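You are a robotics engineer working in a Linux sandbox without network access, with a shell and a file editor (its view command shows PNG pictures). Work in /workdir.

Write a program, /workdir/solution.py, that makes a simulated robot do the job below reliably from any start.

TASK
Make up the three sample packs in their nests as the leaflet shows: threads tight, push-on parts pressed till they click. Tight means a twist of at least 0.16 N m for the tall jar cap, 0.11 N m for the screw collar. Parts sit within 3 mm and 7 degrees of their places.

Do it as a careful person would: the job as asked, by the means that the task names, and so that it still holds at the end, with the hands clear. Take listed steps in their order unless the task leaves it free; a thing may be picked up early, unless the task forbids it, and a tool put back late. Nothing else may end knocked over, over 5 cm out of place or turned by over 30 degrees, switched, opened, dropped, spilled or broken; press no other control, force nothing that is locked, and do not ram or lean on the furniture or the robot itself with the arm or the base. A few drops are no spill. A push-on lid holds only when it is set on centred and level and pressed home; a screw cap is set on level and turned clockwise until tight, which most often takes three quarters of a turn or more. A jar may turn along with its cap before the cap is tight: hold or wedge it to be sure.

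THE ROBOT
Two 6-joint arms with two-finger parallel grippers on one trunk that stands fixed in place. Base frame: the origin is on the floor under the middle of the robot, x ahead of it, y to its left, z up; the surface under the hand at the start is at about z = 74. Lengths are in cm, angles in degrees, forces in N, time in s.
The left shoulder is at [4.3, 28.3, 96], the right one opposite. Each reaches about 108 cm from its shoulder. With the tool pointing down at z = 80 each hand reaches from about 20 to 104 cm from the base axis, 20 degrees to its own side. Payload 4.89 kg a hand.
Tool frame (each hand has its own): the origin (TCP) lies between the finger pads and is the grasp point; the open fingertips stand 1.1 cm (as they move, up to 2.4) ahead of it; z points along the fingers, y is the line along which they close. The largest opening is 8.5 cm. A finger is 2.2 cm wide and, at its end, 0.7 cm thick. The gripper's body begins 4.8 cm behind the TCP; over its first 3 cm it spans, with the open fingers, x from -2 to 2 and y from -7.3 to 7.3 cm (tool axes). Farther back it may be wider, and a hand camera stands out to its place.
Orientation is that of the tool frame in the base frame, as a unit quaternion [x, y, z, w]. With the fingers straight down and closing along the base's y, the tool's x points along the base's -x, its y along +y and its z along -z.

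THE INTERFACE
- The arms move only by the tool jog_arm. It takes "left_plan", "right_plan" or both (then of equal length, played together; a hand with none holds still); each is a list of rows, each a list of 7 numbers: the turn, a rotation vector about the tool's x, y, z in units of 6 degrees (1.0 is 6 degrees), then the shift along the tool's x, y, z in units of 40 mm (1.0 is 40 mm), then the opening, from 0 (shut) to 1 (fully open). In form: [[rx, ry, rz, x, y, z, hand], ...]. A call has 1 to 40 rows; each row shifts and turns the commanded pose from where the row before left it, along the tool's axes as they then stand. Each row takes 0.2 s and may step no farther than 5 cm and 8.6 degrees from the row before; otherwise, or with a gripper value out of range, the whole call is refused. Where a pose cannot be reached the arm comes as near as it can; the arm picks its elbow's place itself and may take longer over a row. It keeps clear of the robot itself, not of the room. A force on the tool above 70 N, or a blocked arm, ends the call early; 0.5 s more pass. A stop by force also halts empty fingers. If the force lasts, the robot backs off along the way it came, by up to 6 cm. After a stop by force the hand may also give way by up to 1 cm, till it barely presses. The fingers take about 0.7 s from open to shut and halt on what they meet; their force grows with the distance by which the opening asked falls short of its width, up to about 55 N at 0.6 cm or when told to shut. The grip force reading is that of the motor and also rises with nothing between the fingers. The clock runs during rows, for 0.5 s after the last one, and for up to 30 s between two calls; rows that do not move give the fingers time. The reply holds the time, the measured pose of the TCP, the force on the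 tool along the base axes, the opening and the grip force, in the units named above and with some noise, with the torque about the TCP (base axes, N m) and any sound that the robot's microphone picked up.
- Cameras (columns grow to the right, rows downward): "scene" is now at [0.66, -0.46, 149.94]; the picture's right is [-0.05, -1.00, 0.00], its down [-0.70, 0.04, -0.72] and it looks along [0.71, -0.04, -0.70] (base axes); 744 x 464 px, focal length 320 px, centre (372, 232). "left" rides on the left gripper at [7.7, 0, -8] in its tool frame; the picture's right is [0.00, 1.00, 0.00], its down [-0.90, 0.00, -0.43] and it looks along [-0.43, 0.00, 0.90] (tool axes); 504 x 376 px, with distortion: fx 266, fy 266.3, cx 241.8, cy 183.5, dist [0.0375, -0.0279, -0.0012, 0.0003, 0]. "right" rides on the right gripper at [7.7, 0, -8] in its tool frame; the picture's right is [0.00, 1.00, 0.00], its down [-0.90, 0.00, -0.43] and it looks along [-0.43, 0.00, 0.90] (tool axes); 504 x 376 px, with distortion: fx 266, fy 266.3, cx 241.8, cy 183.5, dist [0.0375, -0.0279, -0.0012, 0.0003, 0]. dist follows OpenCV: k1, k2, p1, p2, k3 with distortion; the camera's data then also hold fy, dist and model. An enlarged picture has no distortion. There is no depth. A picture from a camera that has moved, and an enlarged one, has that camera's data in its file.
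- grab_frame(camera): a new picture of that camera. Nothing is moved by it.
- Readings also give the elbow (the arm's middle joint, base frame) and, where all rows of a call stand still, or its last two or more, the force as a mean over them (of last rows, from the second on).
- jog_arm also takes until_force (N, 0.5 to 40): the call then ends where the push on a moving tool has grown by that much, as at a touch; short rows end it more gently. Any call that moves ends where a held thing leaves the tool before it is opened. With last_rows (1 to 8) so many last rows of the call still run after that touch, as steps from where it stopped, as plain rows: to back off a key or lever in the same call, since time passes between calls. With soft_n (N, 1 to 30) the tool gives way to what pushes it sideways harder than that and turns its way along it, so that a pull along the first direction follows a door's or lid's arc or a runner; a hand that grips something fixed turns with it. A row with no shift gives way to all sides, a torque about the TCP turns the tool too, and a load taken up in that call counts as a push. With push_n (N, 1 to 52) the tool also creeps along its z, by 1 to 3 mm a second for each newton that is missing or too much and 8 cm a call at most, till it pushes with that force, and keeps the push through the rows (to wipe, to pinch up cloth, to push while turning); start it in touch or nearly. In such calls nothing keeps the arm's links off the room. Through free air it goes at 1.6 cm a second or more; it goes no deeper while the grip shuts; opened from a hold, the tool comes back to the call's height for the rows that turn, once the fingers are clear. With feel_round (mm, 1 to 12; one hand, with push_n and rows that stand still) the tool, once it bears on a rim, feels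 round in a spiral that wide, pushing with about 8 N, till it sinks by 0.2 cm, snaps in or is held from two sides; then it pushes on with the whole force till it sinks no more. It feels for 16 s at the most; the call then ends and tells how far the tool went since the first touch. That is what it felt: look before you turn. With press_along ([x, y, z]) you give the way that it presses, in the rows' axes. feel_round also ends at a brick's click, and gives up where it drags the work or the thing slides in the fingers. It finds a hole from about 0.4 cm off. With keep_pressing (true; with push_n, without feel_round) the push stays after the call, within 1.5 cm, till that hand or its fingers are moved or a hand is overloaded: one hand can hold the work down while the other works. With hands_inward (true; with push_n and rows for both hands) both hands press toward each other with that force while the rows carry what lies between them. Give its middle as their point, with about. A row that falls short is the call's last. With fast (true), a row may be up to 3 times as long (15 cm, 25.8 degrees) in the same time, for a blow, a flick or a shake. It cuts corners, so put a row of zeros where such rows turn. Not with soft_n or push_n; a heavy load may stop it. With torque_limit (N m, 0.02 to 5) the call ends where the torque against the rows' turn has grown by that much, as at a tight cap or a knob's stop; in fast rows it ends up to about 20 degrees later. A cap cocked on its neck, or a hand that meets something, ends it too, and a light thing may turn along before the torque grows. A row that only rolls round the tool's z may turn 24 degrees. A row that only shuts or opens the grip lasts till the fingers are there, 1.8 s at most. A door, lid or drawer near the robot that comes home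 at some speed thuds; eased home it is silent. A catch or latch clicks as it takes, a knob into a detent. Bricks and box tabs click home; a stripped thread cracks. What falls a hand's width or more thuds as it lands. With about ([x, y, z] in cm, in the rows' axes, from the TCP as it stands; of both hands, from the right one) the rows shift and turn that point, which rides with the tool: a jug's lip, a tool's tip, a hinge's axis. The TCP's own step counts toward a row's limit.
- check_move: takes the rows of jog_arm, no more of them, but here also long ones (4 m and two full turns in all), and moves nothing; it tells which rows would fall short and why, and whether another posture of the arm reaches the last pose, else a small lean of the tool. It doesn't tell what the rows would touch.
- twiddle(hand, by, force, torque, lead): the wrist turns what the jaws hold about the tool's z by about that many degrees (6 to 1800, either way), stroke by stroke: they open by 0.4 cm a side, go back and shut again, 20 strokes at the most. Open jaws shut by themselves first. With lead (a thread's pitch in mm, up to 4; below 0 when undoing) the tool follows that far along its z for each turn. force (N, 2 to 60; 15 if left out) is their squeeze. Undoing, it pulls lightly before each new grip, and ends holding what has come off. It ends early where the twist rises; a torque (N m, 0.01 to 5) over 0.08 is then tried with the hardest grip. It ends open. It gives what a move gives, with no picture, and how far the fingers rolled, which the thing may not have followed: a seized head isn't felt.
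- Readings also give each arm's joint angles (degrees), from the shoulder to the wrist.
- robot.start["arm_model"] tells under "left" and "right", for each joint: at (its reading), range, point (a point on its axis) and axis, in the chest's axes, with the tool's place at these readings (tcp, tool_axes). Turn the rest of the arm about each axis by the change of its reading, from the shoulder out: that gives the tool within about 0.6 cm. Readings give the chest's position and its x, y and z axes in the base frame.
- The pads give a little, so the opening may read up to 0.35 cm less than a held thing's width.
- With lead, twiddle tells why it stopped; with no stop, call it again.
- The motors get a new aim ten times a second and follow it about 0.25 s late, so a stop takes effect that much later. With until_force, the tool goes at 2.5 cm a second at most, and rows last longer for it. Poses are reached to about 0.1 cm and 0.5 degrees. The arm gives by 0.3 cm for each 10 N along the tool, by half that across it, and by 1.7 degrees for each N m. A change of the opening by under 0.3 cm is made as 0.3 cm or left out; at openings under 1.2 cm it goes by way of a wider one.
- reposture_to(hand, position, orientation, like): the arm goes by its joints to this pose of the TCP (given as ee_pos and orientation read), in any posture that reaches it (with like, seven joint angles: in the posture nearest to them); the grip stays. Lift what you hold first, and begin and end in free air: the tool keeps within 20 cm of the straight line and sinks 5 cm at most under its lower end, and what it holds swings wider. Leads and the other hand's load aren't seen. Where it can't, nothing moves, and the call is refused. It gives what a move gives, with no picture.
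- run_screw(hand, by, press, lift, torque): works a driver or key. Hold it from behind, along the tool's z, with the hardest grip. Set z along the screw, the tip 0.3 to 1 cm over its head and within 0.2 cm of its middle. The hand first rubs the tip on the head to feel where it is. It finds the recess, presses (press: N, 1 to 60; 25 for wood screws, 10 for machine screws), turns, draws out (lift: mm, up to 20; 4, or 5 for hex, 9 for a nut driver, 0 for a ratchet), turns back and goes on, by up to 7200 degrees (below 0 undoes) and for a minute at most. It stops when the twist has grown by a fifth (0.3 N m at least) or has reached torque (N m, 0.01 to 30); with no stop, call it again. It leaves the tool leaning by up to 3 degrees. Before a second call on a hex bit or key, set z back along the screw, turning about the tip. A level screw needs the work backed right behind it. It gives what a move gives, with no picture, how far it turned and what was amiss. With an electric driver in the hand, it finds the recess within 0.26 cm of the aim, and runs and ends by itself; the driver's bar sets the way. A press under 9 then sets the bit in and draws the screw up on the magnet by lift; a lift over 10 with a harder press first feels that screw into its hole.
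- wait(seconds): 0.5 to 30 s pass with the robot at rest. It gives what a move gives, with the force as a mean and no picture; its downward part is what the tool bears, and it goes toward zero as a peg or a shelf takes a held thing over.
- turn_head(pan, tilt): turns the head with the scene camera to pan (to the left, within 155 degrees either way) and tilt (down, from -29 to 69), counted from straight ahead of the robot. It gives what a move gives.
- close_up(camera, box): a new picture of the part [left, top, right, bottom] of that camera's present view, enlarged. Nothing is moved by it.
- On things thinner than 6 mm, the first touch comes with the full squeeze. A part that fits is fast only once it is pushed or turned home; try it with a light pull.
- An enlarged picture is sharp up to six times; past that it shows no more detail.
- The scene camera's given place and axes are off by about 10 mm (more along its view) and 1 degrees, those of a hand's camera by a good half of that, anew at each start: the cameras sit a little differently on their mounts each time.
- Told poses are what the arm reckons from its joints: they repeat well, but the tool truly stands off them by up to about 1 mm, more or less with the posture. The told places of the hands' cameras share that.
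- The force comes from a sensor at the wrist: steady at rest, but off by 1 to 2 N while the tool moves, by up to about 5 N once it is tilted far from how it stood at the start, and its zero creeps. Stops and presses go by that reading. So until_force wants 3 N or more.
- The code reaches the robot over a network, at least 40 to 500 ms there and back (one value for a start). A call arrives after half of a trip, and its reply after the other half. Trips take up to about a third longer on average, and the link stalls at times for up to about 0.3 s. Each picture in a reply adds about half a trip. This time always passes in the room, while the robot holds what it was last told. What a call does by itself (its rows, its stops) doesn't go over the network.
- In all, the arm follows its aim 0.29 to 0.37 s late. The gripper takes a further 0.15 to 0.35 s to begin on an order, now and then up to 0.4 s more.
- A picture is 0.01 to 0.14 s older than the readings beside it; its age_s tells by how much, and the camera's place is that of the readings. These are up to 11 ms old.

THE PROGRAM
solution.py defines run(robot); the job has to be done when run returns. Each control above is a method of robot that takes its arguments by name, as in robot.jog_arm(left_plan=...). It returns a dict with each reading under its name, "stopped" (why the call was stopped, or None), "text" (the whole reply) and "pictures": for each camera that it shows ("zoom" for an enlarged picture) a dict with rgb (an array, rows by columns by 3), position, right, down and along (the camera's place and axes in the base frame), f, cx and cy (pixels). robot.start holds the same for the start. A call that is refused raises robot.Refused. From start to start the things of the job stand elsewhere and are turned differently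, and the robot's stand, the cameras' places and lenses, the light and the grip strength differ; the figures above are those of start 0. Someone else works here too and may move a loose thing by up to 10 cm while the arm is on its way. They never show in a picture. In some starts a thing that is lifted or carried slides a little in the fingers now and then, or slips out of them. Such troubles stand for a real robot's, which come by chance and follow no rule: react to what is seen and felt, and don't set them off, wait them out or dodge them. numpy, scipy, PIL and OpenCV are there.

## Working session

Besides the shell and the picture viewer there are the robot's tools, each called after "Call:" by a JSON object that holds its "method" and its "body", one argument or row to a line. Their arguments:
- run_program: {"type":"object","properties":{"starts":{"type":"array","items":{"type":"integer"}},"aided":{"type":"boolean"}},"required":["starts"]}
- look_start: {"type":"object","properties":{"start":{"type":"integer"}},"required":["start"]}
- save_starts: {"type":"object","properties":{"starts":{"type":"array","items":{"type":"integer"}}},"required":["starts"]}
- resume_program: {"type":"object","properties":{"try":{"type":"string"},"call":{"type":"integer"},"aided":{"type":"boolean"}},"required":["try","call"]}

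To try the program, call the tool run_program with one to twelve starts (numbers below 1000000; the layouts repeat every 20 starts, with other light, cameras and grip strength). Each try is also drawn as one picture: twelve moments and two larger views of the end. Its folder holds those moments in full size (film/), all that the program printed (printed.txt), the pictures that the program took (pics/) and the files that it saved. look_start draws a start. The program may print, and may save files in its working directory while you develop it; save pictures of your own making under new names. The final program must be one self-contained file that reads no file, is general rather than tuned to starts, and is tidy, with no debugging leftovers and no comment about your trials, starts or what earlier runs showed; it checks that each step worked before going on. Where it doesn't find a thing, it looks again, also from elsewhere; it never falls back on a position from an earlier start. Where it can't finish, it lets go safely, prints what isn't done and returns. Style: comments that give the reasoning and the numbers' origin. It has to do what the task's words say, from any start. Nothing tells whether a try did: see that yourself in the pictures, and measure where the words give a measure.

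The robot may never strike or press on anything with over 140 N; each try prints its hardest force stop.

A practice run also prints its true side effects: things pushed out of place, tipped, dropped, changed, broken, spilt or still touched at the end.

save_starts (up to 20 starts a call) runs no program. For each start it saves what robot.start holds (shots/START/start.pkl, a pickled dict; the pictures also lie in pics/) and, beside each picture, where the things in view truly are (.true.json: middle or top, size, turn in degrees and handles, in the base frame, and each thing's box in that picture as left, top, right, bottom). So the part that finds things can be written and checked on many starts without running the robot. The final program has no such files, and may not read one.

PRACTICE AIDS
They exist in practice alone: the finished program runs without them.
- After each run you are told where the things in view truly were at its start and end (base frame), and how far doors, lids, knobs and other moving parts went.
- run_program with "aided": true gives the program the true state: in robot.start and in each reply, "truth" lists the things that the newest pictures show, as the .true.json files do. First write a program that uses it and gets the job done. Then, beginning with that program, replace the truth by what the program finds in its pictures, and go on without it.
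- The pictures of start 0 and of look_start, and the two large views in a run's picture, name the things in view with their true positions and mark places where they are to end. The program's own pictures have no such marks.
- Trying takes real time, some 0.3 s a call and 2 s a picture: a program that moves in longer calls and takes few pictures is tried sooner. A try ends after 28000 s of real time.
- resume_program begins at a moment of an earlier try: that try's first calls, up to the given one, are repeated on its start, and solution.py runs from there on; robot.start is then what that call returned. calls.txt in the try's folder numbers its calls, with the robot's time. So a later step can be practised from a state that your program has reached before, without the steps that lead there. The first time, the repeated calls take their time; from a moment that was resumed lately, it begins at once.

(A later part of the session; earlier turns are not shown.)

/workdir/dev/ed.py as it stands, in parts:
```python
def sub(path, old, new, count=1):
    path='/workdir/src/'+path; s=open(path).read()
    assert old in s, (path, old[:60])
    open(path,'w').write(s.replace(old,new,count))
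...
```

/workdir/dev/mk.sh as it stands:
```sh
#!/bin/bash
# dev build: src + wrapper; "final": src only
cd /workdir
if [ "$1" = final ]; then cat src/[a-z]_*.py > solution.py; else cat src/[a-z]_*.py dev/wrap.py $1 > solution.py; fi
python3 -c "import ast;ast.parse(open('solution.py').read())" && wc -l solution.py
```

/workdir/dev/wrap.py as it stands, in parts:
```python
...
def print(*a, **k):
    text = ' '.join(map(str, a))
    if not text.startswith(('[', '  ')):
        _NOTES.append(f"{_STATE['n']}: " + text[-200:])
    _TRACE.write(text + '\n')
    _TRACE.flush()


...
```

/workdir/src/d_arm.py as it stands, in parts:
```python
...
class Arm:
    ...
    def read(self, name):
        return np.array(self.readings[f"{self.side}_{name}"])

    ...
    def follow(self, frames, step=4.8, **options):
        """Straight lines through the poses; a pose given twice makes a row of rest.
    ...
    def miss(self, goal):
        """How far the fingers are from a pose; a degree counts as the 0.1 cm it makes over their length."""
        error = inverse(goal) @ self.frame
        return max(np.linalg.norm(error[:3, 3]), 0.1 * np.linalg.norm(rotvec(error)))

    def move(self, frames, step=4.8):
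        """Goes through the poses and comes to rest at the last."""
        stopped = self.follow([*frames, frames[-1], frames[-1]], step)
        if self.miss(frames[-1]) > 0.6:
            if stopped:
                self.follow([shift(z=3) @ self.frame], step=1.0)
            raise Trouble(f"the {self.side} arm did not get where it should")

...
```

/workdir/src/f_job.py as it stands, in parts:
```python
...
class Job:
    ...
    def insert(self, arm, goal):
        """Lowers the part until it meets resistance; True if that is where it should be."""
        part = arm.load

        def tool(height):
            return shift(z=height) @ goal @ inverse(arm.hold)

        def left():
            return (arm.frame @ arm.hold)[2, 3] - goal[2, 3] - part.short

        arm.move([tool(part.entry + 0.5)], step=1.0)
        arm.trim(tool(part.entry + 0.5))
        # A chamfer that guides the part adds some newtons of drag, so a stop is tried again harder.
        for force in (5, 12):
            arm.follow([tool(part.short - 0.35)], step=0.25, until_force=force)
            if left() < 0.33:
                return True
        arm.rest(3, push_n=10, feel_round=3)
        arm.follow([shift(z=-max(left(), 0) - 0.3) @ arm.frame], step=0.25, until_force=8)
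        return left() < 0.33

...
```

Call:
{"method": "run_program", "body": {
  "starts": [40,41,42,43,44,54,51,59],
  "aided": true
}}

```text
start 40: the program ran to its end; ended at 760 s after 413 calls; force stops 0; side effects: none; picture: runs/025_start40/film.png
truly, at the start (base frame, cm): square jar middle [65.2, -4.5, 76.3], turned -47.0 degrees; refill pod middle [73.9, 32.5, 76.2], turned -28.0 degrees; sealing disc middle [97.5, 39.3, 75.0], turned -149.0 degrees; square bottle middle [94.3, -22.4, 78.0], turned 22.0 degrees; dip tube pump middle [82.9, -17.6, 79.2], turned -65.0 degrees; airless barrel middle [79.3, -39.3, 77.9], turned 155.0 degrees; follower piston middle [69.5, -13.6, 74.8], turned 4.0 degrees; tall jar cap middle [60.9, 15.8, 75.5], turned 42.0 degrees; screw collar middle [59.8, -22.7, 74.9], turned 29.0 degrees; spout head middle [86.2, -32.6, 75.0], turned 25.0 degrees; airless pump middle [72.5, -45.2, 75.8], turned 143.0 degrees; airless actuator middle [90.5, 40.5, 74.8], turned 143.0 degrees; blue overcap middle [85.5, 32.0, 75.5], turned 84.0 degrees; dip tube stand middle [82.9, -17.6, 77.6], turned -65.0 degrees
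truly, at the end (base frame, cm): square jar middle [78.5, 9.6, 77.7], turned -91.0 degrees; refill pod middle [78.5, 9.5, 78.2], turned -46.0 degrees; sealing disc middle [78.6, 9.5, 80.8], turned -165.0 degrees; square bottle middle [78.5, 1.0, 79.4], turned -92.0 degrees; dip tube pump middle [78.5, 1.1, 81.4], turned -52.0 degrees; airless barrel middle [78.5, -7.6, 79.3], turned -89.0 degrees; follower piston middle [78.5, -7.6, 76.6], turned 29.0 degrees; tall jar cap middle [78.5, 9.6, 80.7], turned -129.0 degrees; screw collar middle [78.5, 1.0, 83.0], turned 51.0 degrees; spout head middle [77.7, 1.1, 86.0], turned -90.0 degrees; airless pump middle [78.5, -7.6, 84.1], turned 174.0 degrees; airless actuator middle [78.5, -7.6, 85.9], turned 107.0 degrees; blue overcap middle [78.5, -7.6, 85.8], turned 51.0 degrees
392: trying again: the left arm did not get where it should
413: all three packs are made up

start 41: the program ran to its end; ended at 839 s after 369 calls; force stops 0; side effects: none; picture: runs/025_start41/film.png
truly, at the start (base frame, cm): square jar middle [52.4, 20.0, 76.3], turned -69.0 degrees; refill pod middle [76.3, -8.7, 76.2], turned 98.0 degrees; sealing disc middle [50.6, 37.5, 75.0], turned -171.0 degrees; square bottle middle [46.5, -50.6, 78.0], turned 17.0 degrees; dip tube pump middle [81.5, -35.2, 79.2], turned -116.0 degrees; airless barrel middle [38.4, -32.1, 77.9], turned -135.0 degrees; follower piston middle [69.5, -42.5, 74.8], turned -136.0 degrees; tall jar cap middle [66.6, 13.8, 75.5], turned 99.0 degrees; screw collar middle [72.7, -18.5, 74.9], turned -65.0 degrees; spout head middle [62.8, -36.7, 75.0], turned -122.0 degrees; airless pump middle [61.7, -43.5, 75.8], turned -118.0 degrees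; airless actuator middle [67.4, 22.2, 74.8], turned -137.0 degrees; blue overcap middle [67.9, 39.0, 75.5], turned 173.0 degrees; dip tube stand middle [81.5, -35.2, 77.6], turned -116.0 degrees
truly, at the end (base frame, cm): square jar middle [63.5, -0.4, 77.7], turned -92.0 degrees; refill pod middle [63.5, -0.4, 78.2], turned 115.0 degrees; sealing disc middle [63.5, -0.3, 80.8], turned 158.0 degrees; square bottle middle [63.5, -9.0, 79.4], turned -91.0 degrees; dip tube pump middle [63.5, -9.0, 81.4], turned -102.0 degrees; airless barrel middle [63.5, -17.6, 79.3], turned -88.0 degrees; tall jar cap middle [63.5, -0.4, 80.7], turned -87.0 degrees; screw collar middle [63.5, -9.0, 83.0], turned -41.0 degrees; spout head middle [62.6, -9.0, 86.0], turned -88.0 degrees; airless pump middle [63.5, -17.6, 84.1], turned -102.0 degrees; airless actuator middle [63.5, -17.6, 85.9], turned -166.0 degrees; blue overcap middle [63.5, -17.6, 85.8], turned 129.0 degrees
369: all three packs are made up

start 42: the program ran to its end; ended at 833 s after 404 calls; force stops 0; side effects: none; picture: runs/025_start42/film.png
truly, at the start (base frame, cm): square jar middle [52.3, 42.1, 76.3], turned -100.0 degrees; refill pod middle [83.6, 45.2, 76.2], turned 175.0 degrees; sealing disc middle [63.1, 16.7, 75.0], turned 114.0 degrees; square bottle middle [70.5, -15.5, 78.0], turned 174.0 degrees; dip tube pump middle [81.9, -22.9, 79.2], turned -85.0 degrees; airless barrel middle [74.2, -41.8, 77.9], turned -127.0 degrees; follower piston middle [52.2, -5.7, 74.8], turned -21.0 degrees; tall jar cap middle [71.0, 45.7, 75.5], turned 64.0 degrees; screw collar middle [69.8, -35.0, 74.9], turned -115.0 degrees; spout head middle [61.2, -4.5, 75.0],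 turned 18.0 degrees; airless pump middle [86.2, -33.5, 75.8], turned -3.0 degrees; airless actuator middle [65.8, 32.6, 74.8], turned 79.0 degrees; blue overcap middle [80.8, 57.2, 75.5], turned -36.0 degrees; dip tube stand middle [81.9, -22.9, 77.6], turned -85.0 degrees
truly, at the end (base frame, cm): square jar middle [73.5, 14.6, 77.7], turned -92.0 degrees; refill pod middle [73.5, 14.6, 78.2], turned 158.0 degrees; sealing disc middle [73.5, 14.6, 80.7], turned 112.0 degrees; square bottle middle [73.5, 6.0, 79.4], turned -92.0 degrees; dip tube pump middle [73.5, 6.0, 81.4], turned -57.0 degrees; airless barrel middle [73.5, -2.6, 79.3], turned -89.0 degrees; tall jar cap middle [73.5, 14.6, 80.7], turned -137.0 degrees; screw collar middle [73.5, 6.0, 83.0], turned -77.0 degrees; spout head middle [72.7, 6.0, 86.0], turned -90.0 degrees; airless pump middle [73.5, -2.6, 84.1], turned 27.0 degrees; airless actuator middle [73.5, -2.6, 85.9], turned 49.0 degrees; blue overcap middle [73.5, -2.6, 85.8], turned -81.0 degrees
48: trying again: the square jar is not where it was
404: all three packs are made up

start 43: the program ran to its end; ended at 741 s after 373 calls; force stops 0; side effects: none; picture: runs/025_start43/film.png
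truly, at the start (base frame, cm): square jar middle [87.8, 27.8, 76.3], turned 150.0 degrees; refill pod middle [53.3, -7.5, 76.2], turned 10.0 degrees; sealing disc middle [75.6, 15.4, 75.0], turned -35.0 degrees; square bottle middle [54.8, -35.7, 78.0], turned 40.0 degrees; dip tube pump middle [78.0, -39.9, 79.2], turned -51.0 degrees; airless barrel middle [87.6, -33.1, 77.9], turned 179.0 degrees; follower piston middle [87.7, -55.8, 74.8], turned -163.0 degrees; tall jar cap middle [62.6, 33.6, 75.5], turned -24.0 degrees; screw collar middle [64.5, -8.3, 74.9], turned -172.0 degrees; spout head middle [64.6, -1.9, 75.0], turned 11.0 degrees; airless pump middle [81.0, -48.5, 75.8], turned 60.0 degrees; airless actuator middle [59.4, -5.3, 74.8], turned -73.0 degrees; blue overcap middle [80.9, -12.4, 75.5], turned -177.0 degrees; dip tube stand middle [78.0, -39.9, 77.6], turned -51.0 degrees
truly, at the end (base frame, cm): square jar middle [73.5, -0.4, 77.7], turned -92.0 degrees; refill pod middle [73.5, -0.5, 78.2], turned 14.0 degrees; sealing disc middle [73.5, -0.5, 80.7], turned -51.0 degrees; square bottle middle [73.5, -9.0, 79.4], turned -92.0 degrees; airless barrel middle [73.5, -17.6, 79.3], turned -90.0 degrees; tall jar cap middle [73.5, -0.4, 80.7], turned 132.0 degrees; screw collar middle [73.5, -9.0, 83.0], turned -164.0 degrees; spout head middle [72.7, -9.0, 86.0], turned -90.0 degrees; airless pump middle [73.5, -17.6, 84.1], turned 76.0 degrees; airless actuator middle [73.5, -17.6, 85.9], turned -87.0 degrees; blue overcap middle [73.5, -17.6, 85.8], turned -176.0 degrees
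373: all three packs are made up

start 44: the program ran to its end; ended at 1058 s after 475 calls; force stops 0; side effects: none; picture: runs/025_start44/film.png
truly, at the start (base frame, cm): square jar middle [70.6, 26.1, 76.3], turned -109.0 degrees; refill pod middle [74.9, 11.3, 76.2], turned -89.0 degrees; sealing disc middle [81.8, 30.0, 75.0], turned 102.0 degrees; square bottle middle [64.4, -56.3, 78.0], turned -147.0 degrees; dip tube pump middle [82.5, -40.1, 79.2], turned -109.0 degrees; airless barrel middle [51.3, -45.2, 77.9], turned 150.0 degrees; follower piston middle [73.3, -28.7, 74.8], turned -138.0 degrees; tall jar cap middle [54.8, -4.1, 75.5], turned 19.0 degrees; screw collar middle [75.5, -10.7, 74.9], turned 159.0 degrees; spout head middle [73.5, -35.6, 75.0], turned -164.0 degrees; airless pump middle [58.2, -20.7, 75.8], turned 61.0 degrees; airless actuator middle [61.0, 35.1, 74.8], turned 56.0 degrees; blue overcap middle [48.8, 11.6, 75.5], turned -14.0 degrees
truly, at the end (base frame, cm): square jar middle [68.5, -0.4, 77.7], turned -92.0 degrees; refill pod middle [68.5, -0.4, 78.2], turned -105.0 degrees; sealing disc middle [68.5, -0.4, 80.8], turned 71.0 degrees; square bottle middle [68.5, -9.0, 79.4], turned -91.0 degrees; airless barrel middle [68.5, -17.6, 79.3], turned -89.0 degrees; follower piston middle [68.5, -17.6, 76.6], turned -130.0 degrees; tall jar cap middle [68.5, -0.4, 80.7], turned -152.0 degrees; screw collar middle [68.5, -9.0, 83.0], turned 167.0 degrees; spout head middle [67.7, -9.0, 86.0], turned -89.0 degrees; airless pump middle [68.5, -17.6, 84.1], turned 63.0 degrees; airless actuator middle [68.5, -17.6, 85.9], turned 13.0 degrees; blue overcap middle [68.5, -17.6, 85.8], turned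 -29.0 degrees
68: trying again: the square bottle has slipped
187: trying again: the dip tube pump has slipped
472: trying again: the left arm did not get where it should
475: all three packs are made up

start 54: the program ran to its end; ended at 785 s after 390 calls; force stops 0; side effects: none; picture: runs/025_start54/film.png
truly, at the start (base frame, cm): square jar middle [47.1, -2.4, 76.3], turned -100.0 degrees; refill pod middle [69.6, 25.6, 76.2], turned -18.0 degrees; sealing disc middle [49.4, 18.6, 75.0], turned 39.0 degrees; square bottle middle [71.8, -11.4, 78.0], turned 82.0 degrees; dip tube pump middle [76.4, -39.9, 79.2], turned -55.0 degrees; airless barrel middle [53.3, -20.8, 77.9], turned 59.0 degrees; follower piston middle [49.8, -11.6, 74.8], turned -99.0 degrees; tall jar cap middle [61.9, 21.1, 75.5], turned 179.0 degrees; screw collar middle [88.7, -44.3, 74.9], turned -88.0 degrees; spout head middle [64.5, -27.9, 75.0], turned 155.0 degrees; airless pump middle [59.0, -31.8, 75.8], turned -2.0 degrees; airless actuator middle [52.9, 5.2, 74.8], turned 67.0 degrees; blue overcap middle [87.3, 27.0, 75.5], turned 23.0 degrees; dip tube stand middle [76.4, -39.9, 77.6], turned -55.0 degrees; leaflet middle [93.2, -11.9, 87.3], turned -94.0 degrees
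truly, at the end (base frame, cm): square jar middle [63.5, -0.4, 77.7], turned -92.0 degrees; refill pod middle [63.5, -0.4, 78.2], turned -51.0 degrees; sealing disc middle [63.5, -0.4, 80.8], turned 23.0 degrees; square bottle middle [63.5, -9.0, 79.4], turned -92.0 degrees; dip tube pump middle [63.5, -9.0, 81.4], turned -27.0 degrees; airless barrel middle [63.5, -17.6, 79.3], turned -88.0 degrees; follower piston middle [63.5, -17.7, 76.6], turned -100.0 degrees; tall jar cap middle [63.5, -0.4, 80.7], turned -22.0 degrees; screw collar middle [63.5, -9.0, 83.0], turned -50.0 degrees; spout head middle [62.7, -9.0, 86.0], turned -90.0 degrees; airless pump middle [63.5, -17.6, 84.1], turned 13.0 degrees; airless actuator middle [63.5, -17.6, 85.9], turned 52.0 degrees; blue overcap middle [63.5, -17.6, 85.8], turned -7.0 degrees
390: all three packs are made up

start 51: the program ran to its end; ended at 884 s after 450 calls; force stops 0; side effects: none; picture: runs/025_start51/film.png
truly, at the start (base frame, cm): square jar middle [57.7, 22.3, 76.3], turned -172.0 degrees; refill pod middle [80.9, -6.5, 76.2], turned -80.0 degrees; sealing disc middle [79.3, 12.5, 75.0], turned 60.0 degrees; square bottle middle [52.3, 4.0, 78.0], turned -148.0 degrees; dip tube pump middle [71.6, -19.7, 79.2], turned -78.0 degrees; airless barrel middle [81.7, -31.7, 77.9], turned 151.0 degrees; follower piston middle [59.6, -22.7, 74.8], turned -115.0 degrees; tall jar cap middle [70.0, 55.9, 75.5], turned 25.0 degrees; screw collar middle [73.7, -40.8, 74.9], turned -128.0 degrees; spout head middle [57.0, -38.8, 75.0], turned -159.0 degrees; airless pump middle [56.5, -11.5, 75.8], turned 99.0 degrees; airless actuator middle [70.3, 36.9, 74.8], turned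 61.0 degrees; blue overcap middle [68.0, 30.1, 75.5], turned 28.0 degrees; dip tube stand middle [71.6, -19.7, 77.6], turned -78.0 degrees; approved bin middle [98.2, -48.0, 77.7], turned -92.0 degrees
truly, at the end (base frame, cm): square jar middle [68.5, 14.6, 77.7], turned -92.0 degrees; refill pod middle [68.5, 14.6, 78.2], turned -66.0 degrees; sealing disc middle [68.5, 14.6, 80.8], turned 58.0 degrees; square bottle middle [68.5, 6.0, 79.4], turned -91.0 degrees; dip tube pump middle [68.5, 6.1, 81.4], turned -51.0 degrees; airless barrel middle [68.5, -2.6, 79.3], turned -89.0 degrees; tall jar cap middle [68.5, 14.6, 80.7], turned -176.0 degrees; screw collar middle [68.5, 6.0, 83.0], turned -91.0 degrees; spout head middle [67.6, 6.0, 86.0], turned -89.0 degrees; airless pump middle [68.5, -2.6, 84.1], turned 114.0 degrees; airless actuator middle [68.5, -2.6, 85.9], turned 31.0 degrees; blue overcap middle [68.5, -2.6, 85.8], turned -2.0 degrees
101: trying again: the airless barrel has slipped
450: all three packs are made up

start 59: the program ran to its end; ended at 730 s after 374 calls; force stops 0; side effects: none; picture: runs/025_start59/film.png
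truly, at the start (base frame, cm): square jar middle [80.8, 7.1, 76.3], turned -132.0 degrees; refill pod middle [55.1, 43.3, 76.2], turned -115.0 degrees; sealing disc middle [81.7, 50.0, 75.0], turned -75.0 degrees; square bottle middle [72.2, -47.1, 78.0], turned 99.0 degrees; dip tube pump middle [73.4, -20.9, 79.2], turned -53.0 degrees; airless barrel middle [88.7, -34.7, 77.9], turned 150.0 degrees; follower piston middle [77.0, -28.5, 74.8], turned -117.0 degrees; tall jar cap middle [90.4, 31.1, 75.5], turned -160.0 degrees; screw collar middle [82.2, -20.4, 74.9], turned -67.0 degrees; spout head middle [61.8, -24.2, 75.0], turned 94.0 degrees; airless pump middle [58.0, -43.6, 75.8], turned -126.0 degrees; airless actuator middle [77.0, 41.7, 74.8], turned 53.0 degrees; blue overcap middle [70.7, 26.8, 75.5], turned 53.0 degrees; dip tube stand middle [73.4, -20.9, 77.6], turned -53.0 degrees
truly, at the end (base frame, cm): square jar middle [68.5, 9.6, 77.7], turned -92.0 degrees; refill pod middle [68.5, 9.6, 78.2], turned -146.0 degrees; sealing disc middle [68.5, 9.6, 80.7], turned -106.0 degrees; square bottle middle [68.5, 1.0, 79.4], turned -92.0 degrees; dip tube pump middle [68.5, 1.0, 81.4], turned -40.0 degrees; airless barrel middle [68.5, -7.6, 79.3], turned -89.0 degrees; tall jar cap middle [68.5, 9.6, 80.7], turned -4.0 degrees; screw collar middle [68.5, 1.0, 83.0], turned -44.0 degrees; spout head middle [67.6, 1.0, 86.0], turned -90.0 degrees; airless pump middle [68.5, -7.6, 84.1], turned -96.0 degrees; airless actuator middle [68.5, -7.6, 85.9], turned 23.0 degrees; blue overcap middle [68.5, -7.6, 85.8], turned 23.0 degrees
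374: all three packs are made up
```

```bash
cd /workdir; cat > dev/calls.py <<'E'
"""calls.py RUN a b: the jogs of a run"""
import pickle,sys
import numpy as np
a=sys.argv[1:]
for d,lo,hi in zip(a[::3],a[1::3],a[2::3]):
    L=pickle.load(open(f'/workdir/runs/{d}/log.pkl','rb'))
    for n in range(int(lo),min(int(hi),len(L))):
        name,kw,r=L[n]
        if name!='jog_arm' or isinstance(r,str): print(n,name); continue
        side='left' if 'left_plan' in kw else 'right'
        P=np.array(kw[side+'_plan'])
        print(n,side[0],len(P),{k:v for k,v in kw.items() if 'plan' not in k},'sum',(P[:,:6].sum(0)*[6,6,6,4,4,4]).round(1),'open %.1f'%(8.5*P[0,6]), r[side+'_ee_pos'], 'F',r[side+'_force'], r[side+'_finger_gap'], (r['stopped'] or '')[:90], [l for l in r['text'].split('\n') if 'heard' in l or 'short' in l] or '')
    print()
E
python3 dev/calls.py 025_start40 387 395 025_start44 465 475; grep -B8 "did not get" runs/025_start4[04]/trace.txt -h | cut -c1-200
```

```text
387 l 4 {'until_force': 5} sum [-0.3  0.1  0.1  0.  -0.   1. ] open 0.0 [78.47, -7.67, 88.22] F [1.6, -0.5, -0.6] 2.16  
388 l 8 {'push_n': 20} sum [0. 0. 0. 0. 0. 0.] open 0.0 [78.56, -7.67, 87.95] F [-0.3, 0.0, 19.6] 2.16  
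389 l 8 {'push_n': 35} sum [0. 0. 0. 0. 0. 0.] open 0.0 [78.65, -7.73, 87.59] F [-2.4, 0.9, 32.8] 2.16  ['heard: snap']
390 l 1 {} sum [ 0.   0.   0.   0.   0.  -1.4] open 0.0 [78.61, -7.71, 87.61] F [-0.2, -0.8, 10.8] 2.16  
391 l 1 {} sum [0. 0. 0. 0. 0. 0.] open 3.2 [78.62, -7.7, 87.52] F [0.7, -1.1, 0.0] 3.16  
392 l 4 {} sum [ 0.   0.   0.  -0.   0.  -2.3] open 3.2 [78.53, -7.66, 89.23] F [0.4, -0.6, -0.4] 3.16  
393 l 11 {} sum [  0.1   0.5 -29.9   2.6  -1.   -2.4] open 8.5 [75.69, -7.79, 91.55] F [0.7, -1.3, -0.1] 8.52  
394 close_up

465 l 3 {} sum [ 0.1  0.1  0.1  0.1 -0.1  0.7] open 0.0 [68.57, -17.48, 90.33] F [0.0, -0.2, 0.3] 3.46  
466 l 13 {'until_force': 5} sum [-0.3 -0.4  0.1 -0.1  0.   3.2] open 0.0 [68.64, -17.55, 88.05] F [-0.3, 0.4, 1.0] 3.46 stopped in row 11 (left hand): the force on the tool changed by as much as was asked; the  
467 l 4 {'until_force': 12} sum [ 0.1  0.1  0.1  0.1 -0.   0.9] open 0.0 [68.6, -17.54, 87.91] F [-0.9, 0.4, -0.8] 3.46 stopped in row 4 (left hand): the force on the tool changed by as much as was asked; the c ['heard: snap']
468 l 3 {'push_n': 10, 'feel_round': 3} sum [0. 0. 0. 0. 0. 0.] open 0.0 [68.5, -17.32, 87.3] F [-0.1, -2.9, 9.2] 3.46  
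469 l 2 {'until_force': 8} sum [0.  0.  0.  0.  0.  0.3] open 0.0 [68.51, -17.34, 87.29] F [-0.1, -1.5, 12.5] 3.46  
470 l 1 {} sum [0. 0. 0. 0. 0. 0.] open 0.0 [68.51, -17.34, 87.29] F [-0.2, -1.6, 12.4] 3.46  
471 l 1 {} sum [0. 0. 0. 0. 0. 0.] open 4.5 [68.52, -17.35, 87.32] F [-0.3, -0.4, 0.6] 4.46  
472 l 5 {} sum [ 0.   0.   0.  -0.  -0.  -3.3] open 4.5 [68.45, -17.28, 89.75] F [-0.4, -0.1, -0.2] 4.46  
473 l 11 {} sum [ -0.2  -0.3 -30.3   2.7  -1.1  -1.6] open 8.5 [65.58, -17.49, 91.41] F [-0.1, 0.5, -0.3] 8.48  
474 close_up

[ 384  704.9]     check_hold -> True airless actuator at [78.48 -7.58 88.09] yaw -30 tilt 0 ERR [-0.02 -0.08 -0.01] yaw 131 truetilt 0 hold [-0.01  0.    2.79]
[ 384  704.9]     measure -> share 0.81 moved [ 0.04 -0.04  0.01] [ 0.  0. -0.]
[ 384  704.9]   line_up -> [ 0.04 -0.04  0.  ]
[ 387  709.1]     jog 4 {'until_force': 5} z 88.22 F [1.6, -0.5, -0.6] Tz 0.02 gap 2.16  
[ 387  709.1]   insert -> True left [-0.03  0.01  0.33]
[ 388  711.5]     jog 8 {'push_n': 20} z 87.95 F [-0.3, 0.0, 19.6] Tz 0.02 gap 2.16  
[ 389  713.8]     jog 8 {'push_n': 35} z 87.59 F [-2.4, 0.9, 32.8] Tz 0.03 gap 2.16  ['heard: snap']
[ 390  714.7]   press -> 32.8
trying again: the left arm did not get where it should
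--
[ 464 1017.2]     measure -> share 0.80 moved [ 0.01 -0.02  0.  ] [-0.  0. -0.]
[ 464 1017.2]   line_up -> [ 0.01 -0.02  0.  ]
[ 466 1022.3]     jog 13 {'until_force': 5} z 88.05 F [-0.3, 0.4, 1.0] Tz 0.01 gap 3.46 stopped in row 11 (left hand): the force on the tool changed by as muc 
[ 467 1024.1]     jog 4 {'until_force': 12} z 87.91 F [-0.9, 0.4, -0.8] Tz -0.02 gap 3.46 stopped in row 4 (left hand): the force on the tool changed by as much ['heard: snap']
[ 468 1042.0]     jog 3 {'push_n': 10, 'feel_round': 3} z 87.3 F [-0.1, -2.9, 9.2] Tz 0.03 gap 3.46  
[ 469 1043.4]     jog 2 {'until_force': 8} z 87.29 F [-0.1, -1.5, 12.5] Tz -0.01 gap 3.46  
[ 469 1043.4]   insert -> True left [-0.05  0.17 -0.04]
[ 470 1044.5]   press -> 0.0
trying again: the left arm did not get where it should
```

```bash
cd /workdir; for x in "44 bottle" "44 dip" "51 barrel"; do set -- $x; echo "#### $x"; awk -v k="$2" '/fit ====/{p=($0~k)} p' runs/025_start$1/trace.txt | grep -v "measure ->" | cut -c1-190 | grep -v "jog\|study ->" | head -34; done
```

```text
#### 44 bottle
[  52  116.4] fit =========== square bottle
[  55  127.0]   look_round -> True square bottle at [ 64.43 -56.25  78.  ] yaw 33 tilt 0 ERR [0.03 0.05 0.  ] yaw 90 truetilt 0
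[  61  144.2]   find_front -> square bottle at [ 64.43 -56.24  78.01] yaw -57 tilt 0 ERR [0.03 0.06 0.01] yaw 0 truetilt 0
[  61  144.2]   plan -> right final=True pick yaw -57 slant 0 put yaw 0 slant 0 tilt 0 open 5.4 goal [68.55 -8.95 75.4 ]
[  67  156.8]   take -> square bottle at [ 64.41 -56.27  77.97] yaw -55 tilt 0 ERR [ 0.01 -0.07 -0.03] yaw 1 truetilt 0 gap 3.83 hold [-0.03 -0.01  6.83  0.05 -0.15 -0.03]
trying again: the square bottle has slipped
[  68  159.8]   set_down [ 65.98 -45.01  74.01] tilt 0
[  82  199.2]   look_round -> True square bottle at [ 68.96 -33.27  75.92] yaw 149 tilt 90 ERR [-0.04  0.03  0.02] yaw 0 truetilt 90
[  82  199.2]   plan -> right final=False pick yaw -121 slant 15 put yaw -30 slant 15 tilt 90 open 5.4 goal [ 63.46 -35.    75.91]
[  87  219.8]   take -> square bottle at [ 68.93 -33.29  75.84] yaw 150 tilt 90 ERR [-0.07  0.01 -0.06] yaw 87 truetilt 90 gap 3.8 hold [ -3.18   0.01   1.36 -80.41 -80.15  61.73]
[  87  219.8]   set_down [ 63.46 -35.    75.91] tilt 90
[  89  224.8]     check_hold -> True square bottle at [ 59.99 -32.96  77.94] yaw -119 tilt 90 ERR [-0.01  0.04 -0.06] yaw 118 truetilt 90 hold [-3.18  0.02  1.36]
[ 102  253.6]   look_round -> True square bottle at [ 60.   -32.94  75.93] yaw -120 tilt 90 ERR [0.   0.06 0.03] yaw 1 truetilt 90
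[ 102  253.6]   plan -> right final=False pick yaw 149 slant 35 put yaw 90 slant 55 tilt 0 open 5.4 goal [ 63. -42.  74.]
[ 107  275.1]   take -> square bottle at [ 59.92 -32.94  75.8 ] yaw -121 tilt 89 ERR [-0.08  0.06 -0.1 ] yaw -8 truetilt 90 gap 3.83 hold [  2.8    0.02   4.29 -43.2   42.78 -82.27]
[ 107  275.1]   set_down [ 63. -42.  74.] tilt 0
[ 109  281.0]     check_hold -> True square bottle at [ 62.95 -42.07  79.92] yaw 180 tilt 0 ERR [-0.05  0.03  0.02] yaw 179 truetilt 1 hold [2.88 0.02 4.22]
[ 115  295.6]   look_round -> True square bottle at [ 63.03 -42.02  78.01] yaw -0 tilt 0 ERR [0.03 0.08 0.01] yaw -1 truetilt 0
[ 117  299.4]   find_front -> square bottle at [ 63.05 -42.04  78.01] yaw 1 tilt 0 ERR [0.05 0.06 0.01] yaw -0 truetilt 0
[ 117  299.4]   plan -> right final=True pick yaw 1 slant 0 put yaw 0 slant 0 tilt 0 open 5.4 goal [68.55 -8.95 75.4 ]
[ 123  311.8]   take -> square bottle at [ 62.99 -42.05  78.06] yaw 1 tilt 0 ERR [-0.01 -0.05  0.06] yaw -0 truetilt 0 gap 3.8 hold [ 0.02  0.04  6.75 -0.34 -0.    0.08]
[ 125  315.8]     check_hold -> True square bottle at [68.53 -8.91 82.27] yaw 0 tilt 0 ERR [ 0.03 -0.01  0.07] yaw 0 truetilt 0 hold [-0.03  0.06  6.79]
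[ 125  315.8]   line_up -> [-0.04 -0.04  0.  ]
[ 127  320.9]   insert -> True left [0.02 0.02 0.04]
[ 131  327.8]   look_at_seat -> True square bottle at [68.61 -8.98 79.39] yaw 1 tilt 1 ERR [ 0.11  0.02 -0.01] yaw 1 truetilt 0 off seat [ 0.06 -0.01  0.53  1.13]
[ 131  327.8] fit -> square bottle fitted=True
#### 44 dip
[ 178  429.5] fit =========== dip tube pump
[ 181  439.5]   look_round -> True dip tube pump at [ 82.47 -40.07  79.21] yaw 0 tilt 0 ERR [-0.03  0.03  0.01] yaw 19 truetilt 0
[ 181  439.5]   plan -> right final=True pick yaw 0 slant 0 put yaw 15 slant 0 tilt 0 open 2.9 goal [68.55 -8.95 76.9 ]
[ 186  450.1]   take -> dip tube pump at [ 82.55 -40.02  79.14] yaw -0 tilt 0 ERR [ 0.05  0.08 -0.06] yaw 19 truetilt 0 gap 1.29 hold [ 0.05  0.02  9.45 -0.11  0.34  0.11]
trying again: the dip tube pump has slipped
[ 195  472.4]   look_round -> True dip tube pump at [ 78.44 -23.25  74.85] yaw -127 tilt 83 ERR [-0.06  0.05  0.05] yaw 99 truetilt 82
[ 195  472.4]   plan -> right final=False pick yaw -44 slant 24 put yaw -30 slant 24 tilt 83 open 2.9 goal [ 63.86 -35.23  74.26]
[ 201  503.5]   take -> dip tube pump at [ 78.48 -23.25  74.82] yaw -127 tilt 82 ERR [-0.02  0.05  0.02] yaw 99 truetilt 83 gap 1.29 hold [ -7.98  -0.01   0.12 -67.44 -88.02  51.67]
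[ 201  503.5]   set_down [ 63.86 -35.23  74.26] tilt 83
[ 203  507.1]     check_hold -> True dip tube pump at [ 60.03 -32.97  76.75] yaw -113 tilt 83 ERR [ 0.13 -0.07  0.35] yaw 98 truetilt 76 hold [-8.07  0.02  0.2 ]
[ 216  536.7]   look_round -> True dip tube pump at [ 59.93 -32.97  74.82] yaw -105 tilt 82 ERR [0.03 0.03 0.02] yaw 106 truetilt 82
[ 216  536.7]   plan -> right final=True pick yaw 150 slant 27 put yaw 135 slant 55 tilt 0 open 2.9 goal [68.55 -8.95 76.9 ]
[ 222  561.8]   take -> dip tube pump at [ 59.88 -32.98  74.83] yaw -105 tilt 82 ERR [-0.02  0.02  0.03] yaw 105 truetilt 82 gap 1.29 hold [  6.72   0.01   6.52 -49.73  38.22 -95.65]
[ 224  567.5]     check_hold -> True dip tube pump at [68.51 -9.02 89.29] yaw -120 tilt 0 ERR [ 0.01 -0.02 -0.01] yaw 114 truetilt 1 hold [ 6.65 -0.01  6.5 ]
[ 224  567.5]   line_up -> [-0.01 -0.08  0.  ]
[ 227  578.1]   insert -> True left [ 0.07 -0.06  0.03]
[ 231  589.0]   look_at_seat -> True dip tube pump at [68.59 -9.02 81.41] yaw -120 tilt 0 ERR [-0.01  0.08  0.01] yaw 114 truetilt 0 off seat [0.08 0.01 0.31 0.  ]
[ 231  589.0] fit -> dip tube pump fitted=True
#### 51 barrel
[  83  169.1] fit =========== airless barrel
[  86  178.4]   look_round -> True airless barrel at [ 81.66 -31.7   77.9 ] yaw -0 tilt 0 ERR [-0.04 -0.   -0.  ] yaw 119 truetilt 0
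[  92  194.0]   find_front -> airless barrel at [ 81.71 -31.69  77.89] yaw -120 tilt 0 ERR [ 0.01  0.01 -0.01] yaw -1 truetilt 0
[  92  194.0]   plan -> right final=True pick yaw -90 slant 0 put yaw 30 slant 0 tilt 0 open 5.0 goal [68.5  -2.65 75.4 ]
[ 100  206.3]   take -> airless barrel at [ 81.68 -31.7   77.91] yaw -120 tilt 0 ERR [-0.02  0.    0.01] yaw -1 truetilt 0 gap 3.36 hold [ 0.01 -0.01  7.86  0.06 -0.1  30.32]
trying again: the airless barrel has slipped
[ 109  231.6]   look_round -> True airless barrel at [ 79.64 -12.34  75.7 ] yaw 25 tilt 90 ERR [-0.06 -0.04 -0.  ] yaw -86 truetilt 90
[ 109  231.6]   plan -> right final=False pick yaw 111 slant 6 put yaw 30 slant 6 tilt 90 open 5.0 goal [57.38  1.95 75.7 ]
[ 117  253.9]   take -> airless barrel at [ 79.63 -12.23  75.66] yaw 25 tilt 89 ERR [ 0.03  0.07 -0.04] yaw -86 truetilt 90 gap 3.36 hold [ -3.39  -0.02   2.15 -65.43 -65.89  71.76]
[ 117  253.9]   set_down [57.38  1.95 75.7 ] tilt 90
[ 119  258.9]     check_hold -> True airless barrel at [54.04 -0.05 77.56] yaw -56 tilt 90 ERR [ 0.04 -0.05 -0.24] yaw -87 truetilt 94 hold [-3.38 -0.06  2.32]
[ 133  292.4]   look_round -> True airless barrel at [53.73  0.1  75.71] yaw -60 tilt 90 ERR [0.03 0.   0.01] yaw -91 truetilt 90
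[ 133  292.4]   plan -> left final=False pick yaw -149 slant 35 put yaw -90 slant 55 tilt 0 open 5.0 goal [54.  9. 74.]
[ 139  316.9]   take -> airless barrel at [53.68  0.09 75.6 ] yaw -60 tilt 92 ERR [-0.02 -0.11 -0.1 ] yaw -91 truetilt 90 gap 3.36 hold [  3.12  -0.02   4.28 -42.67  43.04 -82.34]
[ 139  316.9]   set_down [54.  9. 74.] tilt 0
[ 141  323.8]     check_hold -> True airless barrel at [53.97  9.02 79.85] yaw -0 tilt 0 ERR [-0.03 -0.08  0.05] yaw -84 truetilt 2 hold [ 3.15 -0.01  4.28]
[ 147  337.0]   look_round -> True airless barrel at [54.09  8.93 77.9 ] yaw 0 tilt 0 ERR [-0.01 -0.07 -0.  ] yaw -84 truetilt 0
[ 151  345.1]   find_front -> airless barrel at [54.06  8.99 77.9 ] yaw 84 tilt 0 ERR [-0.04 -0.01  0.  ] yaw 0 truetilt 0
[ 151  345.1]   plan -> left final=True pick yaw 69 slant 0 put yaw -15 slant 0 tilt 0 open 5.0 goal [68.5  -2.65 75.4 ]
[ 159  357.9]   take -> airless barrel at [54.06  8.99 77.92] yaw 84 tilt 0 ERR [-0.04 -0.01  0.02] yaw 0 truetilt 0 gap 3.36 hold [  0.01   0.02   7.75  -0.15   0.17 -15.19]
[ 161  364.3]     check_hold -> True airless barrel at [68.48 -2.63 82.17] yaw 0 tilt 1 ERR [-0.02 -0.03 -0.03] yaw 0 truetilt 0 hold [-0.01  0.02  7.86]
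[ 161  364.3]   line_up -> [0.   0.01 0.  ]
[ 163  369.0]   insert -> True left [ 0.06  0.04 -0.03]
[ 167  375.4]   look_at_seat -> True airless barrel at [68.53 -2.6  79.31] yaw -2 tilt 0 ERR [0.03 0.   0.01] yaw -2 truetilt 0 off seat [0.06 0.01 0.3  1.91]
[ 167  375.4] fit -> airless barrel fitted=True
```

```bash
cd /workdir; export OPENBLAS_NUM_THREADS=1; cat > /tmp/e.py <<'E'
exec(open('/workdir/dev/ed.py').read())
sub('d_arm.py','''        stopped = self.follow([*frames, frames[-1], frames[-1]], step)
        if self.miss(frames[-1]) > 0.6:''','''        stopped = self.follow([*frames, frames[-1], frames[-1]], step)
        if not stopped and self.miss(frames[-1]) > 0.3:
            # After a push the rows start from an aim that lies deeper than the hand.
            stopped = self.follow([frames[-1]] * 3, step)
        if self.miss(frames[-1]) > 0.6:''')
sub('f_job.py','''            if left() < 0.33:
                return True''','''            if left() < 0.33 or arm.clicked:
                return True''')
E
python3 /tmp/e.py; for d in runs/01[78]* runs/021* runs/025*; do echo "$d: $(cat $d/trace.txt 2>/dev/null $d/printed.txt | grep -h 'trying again' | sed 's/.*trying again: //' | sort | uniq -c | tr '\n' ';' | tr -s ' ')"; done; awk '/fit =========== screw/{p=1} /fit =========== airless pump/{p=0} p' runs/025_start43/trace.txt | cut -c1-150; grep -n "screw ->" runs/025_start43/trace.txt
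```

```text
runs/017_start13:  8 no grip on the follower piston is free and in reach;
runs/017_start15:  4 the sealing disc is not where it was;
runs/017_start7:  44 the airless barrel is not where it was;
runs/017_start9: 
runs/018_start27: 
runs/018_start5:  4 the square jar is not where it was;
runs/018_start6: 
runs/018_start8: 
runs/021_start10: 
runs/021_start11:  2 the sealing disc is not where it was;
runs/021_start12:  2 the refill pod is not where it was;
runs/021_start14:  8 no clear way for the right arm;
runs/021_start16: 
runs/021_start17:  2 the airless pump has slipped; 2 the follower piston is not where it was;
runs/021_start18: 
runs/021_start19: 
runs/025_start40:  2 the left arm did not get where it should;
runs/025_start41: 
runs/025_start42:  2 the square jar is not where it was;
runs/025_start43: 
runs/025_start44:  2 the dip tube pump has slipped; 2 the left arm did not get where it should; 2 the square bottle has slipped;
runs/025_start51:  2 the airless barrel has slipped;
runs/025_start54: 
runs/025_start59: 
[ 163  352.3] fit =========== screw collar
[ 166  364.1]     measure -> share 0.96 moved [-0.03 -0.03 -0.02] [-0.  0. -0.]
[ 166  364.1]   look_round -> True screw collar at [64.45 -8.34 74.93] yaw -0 tilt 0 ERR [-0.05 -0.04  0.03] yaw 82 truetilt 0
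[ 166  364.1]   plan -> right final=True pick yaw -0 slant 0 put yaw 0 slant 0 tilt 0 open 4.7 goal [73.52 -9.   82.06]
[ 168  368.9]     measure -> share 0.75 moved [ 0.08  0.01 -0.06] [ 0. -0.  0.]
[ 170  372.4]     jog 4 {'until_force': 8} z 76.82 F [-0.2, 0.0, -0.1] Tz -0.02 gap 4.68  
[ 171  374.6]   take -> screw collar at [64.52 -8.34 74.87] yaw 0 tilt 0 ERR [ 0.02 -0.04 -0.03] yaw 82 truetilt 0 gap 3.04 hold [ 0.06  0.01  2.9  -0
[ 173  377.8]       measure -> share 0.75 moved [-0.02 -0.01  0.01] [ 0.   -0.14  0.  ]
[ 173  377.8]       measure -> share 0.72 moved [-0.02 -0.02  0.02] [ 0.   -0.25  0.  ]
[ 173  377.8]     check_hold -> True screw collar at [73.53 -8.95 88.17] yaw 0 tilt 0 ERR [ 0.03 -0.05 -0.03] yaw 81 truetilt 0 hold [ 0.08 -0.01  2.8
[ 173  377.8]     measure -> share 0.84 moved [-0.08 -0.01  0.  ] [0. 0. 0.]
[ 173  377.8]   line_up -> [-0.08 -0.01  0.  ]
[ 175  384.4]     jog 17 {'until_force': 5} z 85.43 F [-0.2, -0.4, 0.9] Tz 0.01 gap 3.04 stopped in row 17 (right hand): the force on the tool changed
[ 175  384.4]   insert -> True left [ 0.03 -0.03  0.48]
[ 229  465.5]   screw -> True
[ 234  476.5]     measure -> share 0.94 moved [ 0.02 -0.03 -0.03] [-0.09 -0.69  0.  ]
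[ 234  476.5]   look_at_seat -> True screw collar at [73.53 -9.03 82.98] yaw 112 tilt 1 ERR [ 0.03 -0.03 -0.02] yaw -173 truetilt 0 off seat [ 0.03 -0
[ 234  476.5] fit -> screw collar fitted=True
184:[ 229  465.5]   screw -> True
222:[ 305  603.8]   screw -> True
```

```bash
cd /workdir; sed -n '226,231p;303,307p' runs/025_start43/calls.txt | cut -c1-150; python3 dev/calls.py 025_start43 227 231 025_start43 303 307; cat > solution.py <<'E'
import numpy as np
def run(robot):
    s=robot.start
    side='left' if s['left_finger_gap']<8 else 'right'
    gap=s[side+'_finger_gap']
    def jog(rows,o,**k):
        return robot.jog_arm(**{side+'_plan':[[*r,o] for r in rows]},**k)
    Z=[0]*6
    print(side,gap,'Tz at stop',s[side+'_wrist_torque'][2])
    r=jog([Z],(gap+1)/8.5); r=robot.wait(seconds=10); zero=np.mean([jog([Z]*2,(gap+1)/8.5)[side+'_wrist_torque'][2] for _ in range(5)])
    jog([[0,0,-3,0,0,0]]*2+[Z]*2,(gap+1)/8.5)
    r=jog([Z],0); out=[]
    for k in range(8):
        r=jog([[0,0,0.5/6,0,0,0],Z,Z],0,push_n=5)
        q=r[side+'_orientation']
        out.append((round(float(np.degrees(2*np.arctan2(q[0],q[1]))),1),round(r[side+'_wrist_torque'][2]-zero,2)))
        if out[-1][1]>0.33: break
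    print('zero',round(zero,3),out)
E
```

```text
226 461.6 s jog_arm
227 462.9 s jog_arm
228 464.2 s jog_arm
229 465.5 s jog_arm
230 467.5 s jog_arm
231 469.2 s jog_arm
303 601.2 s jog_arm
304 602.5 s jog_arm
305 603.8 s jog_arm
306 605.7 s jog_arm
307 607.6 s jog_arm
227 r 2 {'push_n': 5} sum [ 0.  0. 20.  0.  0.  0.] open 0.0 [73.52, -9.04, 85.27] F [-0.2, -0.4, 4.1] 3.09  
228 r 2 {'push_n': 5} sum [0. 0. 3. 0. 0. 0.] open 0.0 [73.48, -9.04, 85.26] F [-0.9, -0.7, 6.1] 3.09  
229 r 2 {'push_n': 5} sum [0. 0. 3. 0. 0. 0.] open 0.0 [73.49, -9.04, 85.26] F [-1.2, -0.8, 3.8] 3.09  
230 r 1 {} sum [0. 0. 0. 0. 0. 0.] open 4.1 [73.48, -9.04, 85.26] F [-0.1, -0.1, -0.2] 4.03  

303 l 2 {'push_n': 5} sum [0. 0. 3. 0. 0. 0.] open 0.0 [73.55, -0.43, 81.97] F [-2.4, 3.0, 5.0] 5.48  
304 l 2 {'push_n': 5} sum [0. 0. 3. 0. 0. 0.] open 0.0 [73.53, -0.42, 81.97] F [-2.6, 3.0, 5.3] 5.48  
305 l 2 {'push_n': 5} sum [0. 0. 3. 0. 0. 0.] open 0.0 [73.52, -0.42, 81.97] F [-2.3, 3.4, 5.4] 5.48  
306 l 1 {} sum [0. 0. 0. 0. 0. 0.] open 6.5 [73.52, -0.41, 81.97] F [-0.7, 0.2, -0.9] 6.49  
```

Call:
{"method": "resume_program", "body": {
  "try": "025_start43",
  "call": 229,
  "aided": true
}}

```text
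start 43: the program ran to its end; ended at 500 s after 17 calls; force stops 0; side effects: sp collar is still touched; picture: runs/026_start43/film.png
truly, at the start (base frame, cm): square jar middle [87.8, 27.8, 76.3], turned 150.0 degrees; refill pod middle [53.3, -7.5, 76.2], turned 10.0 degrees; sealing disc middle [75.6, 15.4, 75.0], turned -35.0 degrees; square bottle middle [54.8, -35.7, 78.0], turned 40.0 degrees; dip tube pump middle [78.0, -39.9, 79.2], turned -51.0 degrees; airless barrel middle [87.6, -33.1, 77.9], turned 179.0 degrees; follower piston middle [87.7, -55.8, 74.8], turned -163.0 degrees; tall jar cap middle [62.6, 33.6, 75.5], turned -24.0 degrees; screw collar middle [64.5, -8.3, 74.9], turned -172.0 degrees; spout head middle [64.6, -1.9, 75.0], turned 11.0 degrees; airless pump middle [81.0, -48.5, 75.8], turned 60.0 degrees; airless actuator middle [59.4, -5.3, 74.8], turned -73.0 degrees; blue overcap middle [80.9, -12.4, 75.5], turned -177.0 degrees; dip tube stand middle [78.0, -39.9, 77.6], turned -51.0 degrees
truly, at the end (base frame, cm): square jar middle [73.5, -0.4, 77.7], turned -91.0 degrees; refill pod middle [73.5, -0.4, 78.2], turned 14.0 degrees; sealing disc middle [73.5, -0.4, 80.7], turned -50.0 degrees; square bottle middle [73.5, -9.0, 79.4], turned -93.0 degrees; dip tube pump middle [73.5, -9.0, 81.4], turned -38.0 degrees; airless barrel middle [73.5, -17.6, 79.3], turned -90.0 degrees; tall jar cap middle [62.6, 33.6, 75.5], turned -24.0 degrees; screw collar middle [73.5, -9.0, 83.0], turned -169.0 degrees; spout head middle [64.6, -1.9, 75.0], turned 11.0 degrees; airless actuator middle [59.4, -5.3, 74.8], turned -73.0 degrees; blue overcap middle [80.9, -12.4, 75.5], turned -177.0 degrees;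 leaflet middle [98.9, -5.0, 87.3], turned -83.0 degrees; dip tube stand middle [78.0, -39.9, 77.6], turned -51.0 degrees
right 3.09 Tz at stop 0.18
zero -0.002 [(212.9, np.float64(0.18)), (213.1, np.float64(0.18)), (213.8, np.float64(0.19)), (214.1, np.float64(0.2)), (214.8, np.float64(0.2)), (215.2, np.float64(0.21)), (215.7, np.float64(0.22)), (216.4, np.float64(0.2))]
```

Call:
{"method": "resume_program", "body": {
  "try": "025_start43",
  "call": 305,
  "aided": true
}}

```text
start 43: the program ran to its end; ended at 639 s after 17 calls; force stops 0; side effects: sp cap is still touched; picture: runs/027_start43/film.png
truly, at the start (base frame, cm): square jar middle [87.8, 27.8, 76.3], turned 150.0 degrees; refill pod middle [53.3, -7.5, 76.2], turned 10.0 degrees; sealing disc middle [75.6, 15.4, 75.0], turned -35.0 degrees; square bottle middle [54.8, -35.7, 78.0], turned 40.0 degrees; dip tube pump middle [78.0, -39.9, 79.2], turned -51.0 degrees; airless barrel middle [87.6, -33.1, 77.9], turned 179.0 degrees; follower piston middle [87.7, -55.8, 74.8], turned -163.0 degrees; tall jar cap middle [62.6, 33.6, 75.5], turned -24.0 degrees; screw collar middle [64.5, -8.3, 74.9], turned -172.0 degrees; spout head middle [64.6, -1.9, 75.0], turned 11.0 degrees; airless pump middle [81.0, -48.5, 75.8], turned 60.0 degrees; airless actuator middle [59.4, -5.3, 74.8], turned -73.0 degrees; blue overcap middle [80.9, -12.4, 75.5], turned -177.0 degrees; dip tube stand middle [78.0, -39.9, 77.6], turned -51.0 degrees
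truly, at the end (base frame, cm): square jar middle [73.5, -0.4, 77.7], turned -92.0 degrees; refill pod middle [73.5, -0.5, 78.2], turned 13.0 degrees; sealing disc middle [73.5, -0.5, 80.7], turned -51.0 degrees; square bottle middle [73.5, -9.0, 79.4], turned -92.0 degrees; airless barrel middle [73.5, -17.6, 79.3], turned -90.0 degrees; tall jar cap middle [73.5, -0.4, 80.6], turned 129.0 degrees; screw collar middle [73.5, -9.0, 83.0], turned -165.0 degrees; spout head middle [64.6, -1.9, 75.0], turned 11.0 degrees; airless pump middle [73.5, -17.6, 84.1], turned 76.0 degrees; airless actuator middle [59.4, -5.3, 74.8], turned -73.0 degrees; blue overcap middle [80.9, -12.4, 75.5], turned -177.0 degrees; leaflet middle [98.9, -5.0, 87.3], turned -83.0 degrees; dip tube stand middle [78.0, -39.9, 77.6], turned -51.0 degrees
left 5.48 Tz at stop 0.28
zero -0.02 [(56.2, np.float64(0.13)), (56.3, np.float64(0.24)), (56.9, np.float64(0.29)), (57.4, np.float64(0.31)), (57.8, np.float64(0.31)), (58.3, np.float64(0.31)), (58.8, np.float64(0.31)), (59.3, np.float64(0.3))]
```

```bash
cd /workdir; dev/mk.sh; grep -n "After a push\|or arm.clicked" src/*.py; ls runs | tail -4; cat dev/fallen.py
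```

```text
2004 solution.py
src/d_arm.py:186:            # After a push the rows start from an aim that lies deeper than the hand.
src/f_job.py:449:            if left() < 0.33 or arm.clicked:
src/f_job.py:477:        part.home = self.press(arm) > 45 or arm.clicked
025_start54
025_start59
026_start43
027_start43
src=open('/workdir/dev/plans.py').read()
head=src[:src.index("    out=[]")]
body='''
    rng=np.random.default_rng(n)
    for p in b.parts:
        if p.frame is None: continue
        home=p.frame; p.upset=True
        if p is b.dip_pump: b.stand.shape=STAND
        rests=p.rests()
        for tl in sorted({round(tilt(r)) for r in rests}-{0}):
            if p is b.dip_pump and tl==180: continue
            cand=[r for r in rests if round(tilt(r))==tl]
            while True:
                spot=home[:3,3]+rng.uniform()*(b.seat(p)-home)[:3,3]+np.r_[rng.normal(0,5,2),0]
                if b.at(b.room(p),spot)>p.shape.size+0.5: break
            p.frame=shift(*spot[:2])@cand[rng.integers(len(cand))]
            steps=[]; t=time.time()
            for k in range(6):
                try: pl=job.plan(p)
                except Trouble as e: steps.append(f'FAIL at {p.frame[:2,3].round()} tilt {tilt(p.frame):.0f} room {b.at(b.room(p),apply(p.frame,p.shape.middle)):.1f}'); break
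                steps.append(f'{pl.arm.side[0]}{180-tilt(p.frame@pl.grip):.0f}/{180-tilt(pl.goal@pl.grip):.0f}w{pl.width:.1f}>{"seat" if pl.final else round(tilt(pl.goal))}')
                if pl.final: break
                g=pl.goal; m=apply(g,p.shape.middle)
                if p.shape is SPOUT and g[2,0]>0.9: g=shift(*m[:2])@[r for r in rests if round(tilt(r))==36][3]
                elif p.shape is DISC: g=shift(*m[:2],TABLE)
                elif tilt(g)>5:
                    r=min(rests,key=lambda r:-(r*g)[:3,[0,2] if p.period==360 else [2]].sum()); g=shift(*m[:2])@r
                p.frame=g
            print(n,p.name,tl,*steps,f'{time.time()-t:.0f}s',flush=True)
        p.frame,p.fitted,p.upset=b.seat(p),True,False
'''
exec(head+body)
```

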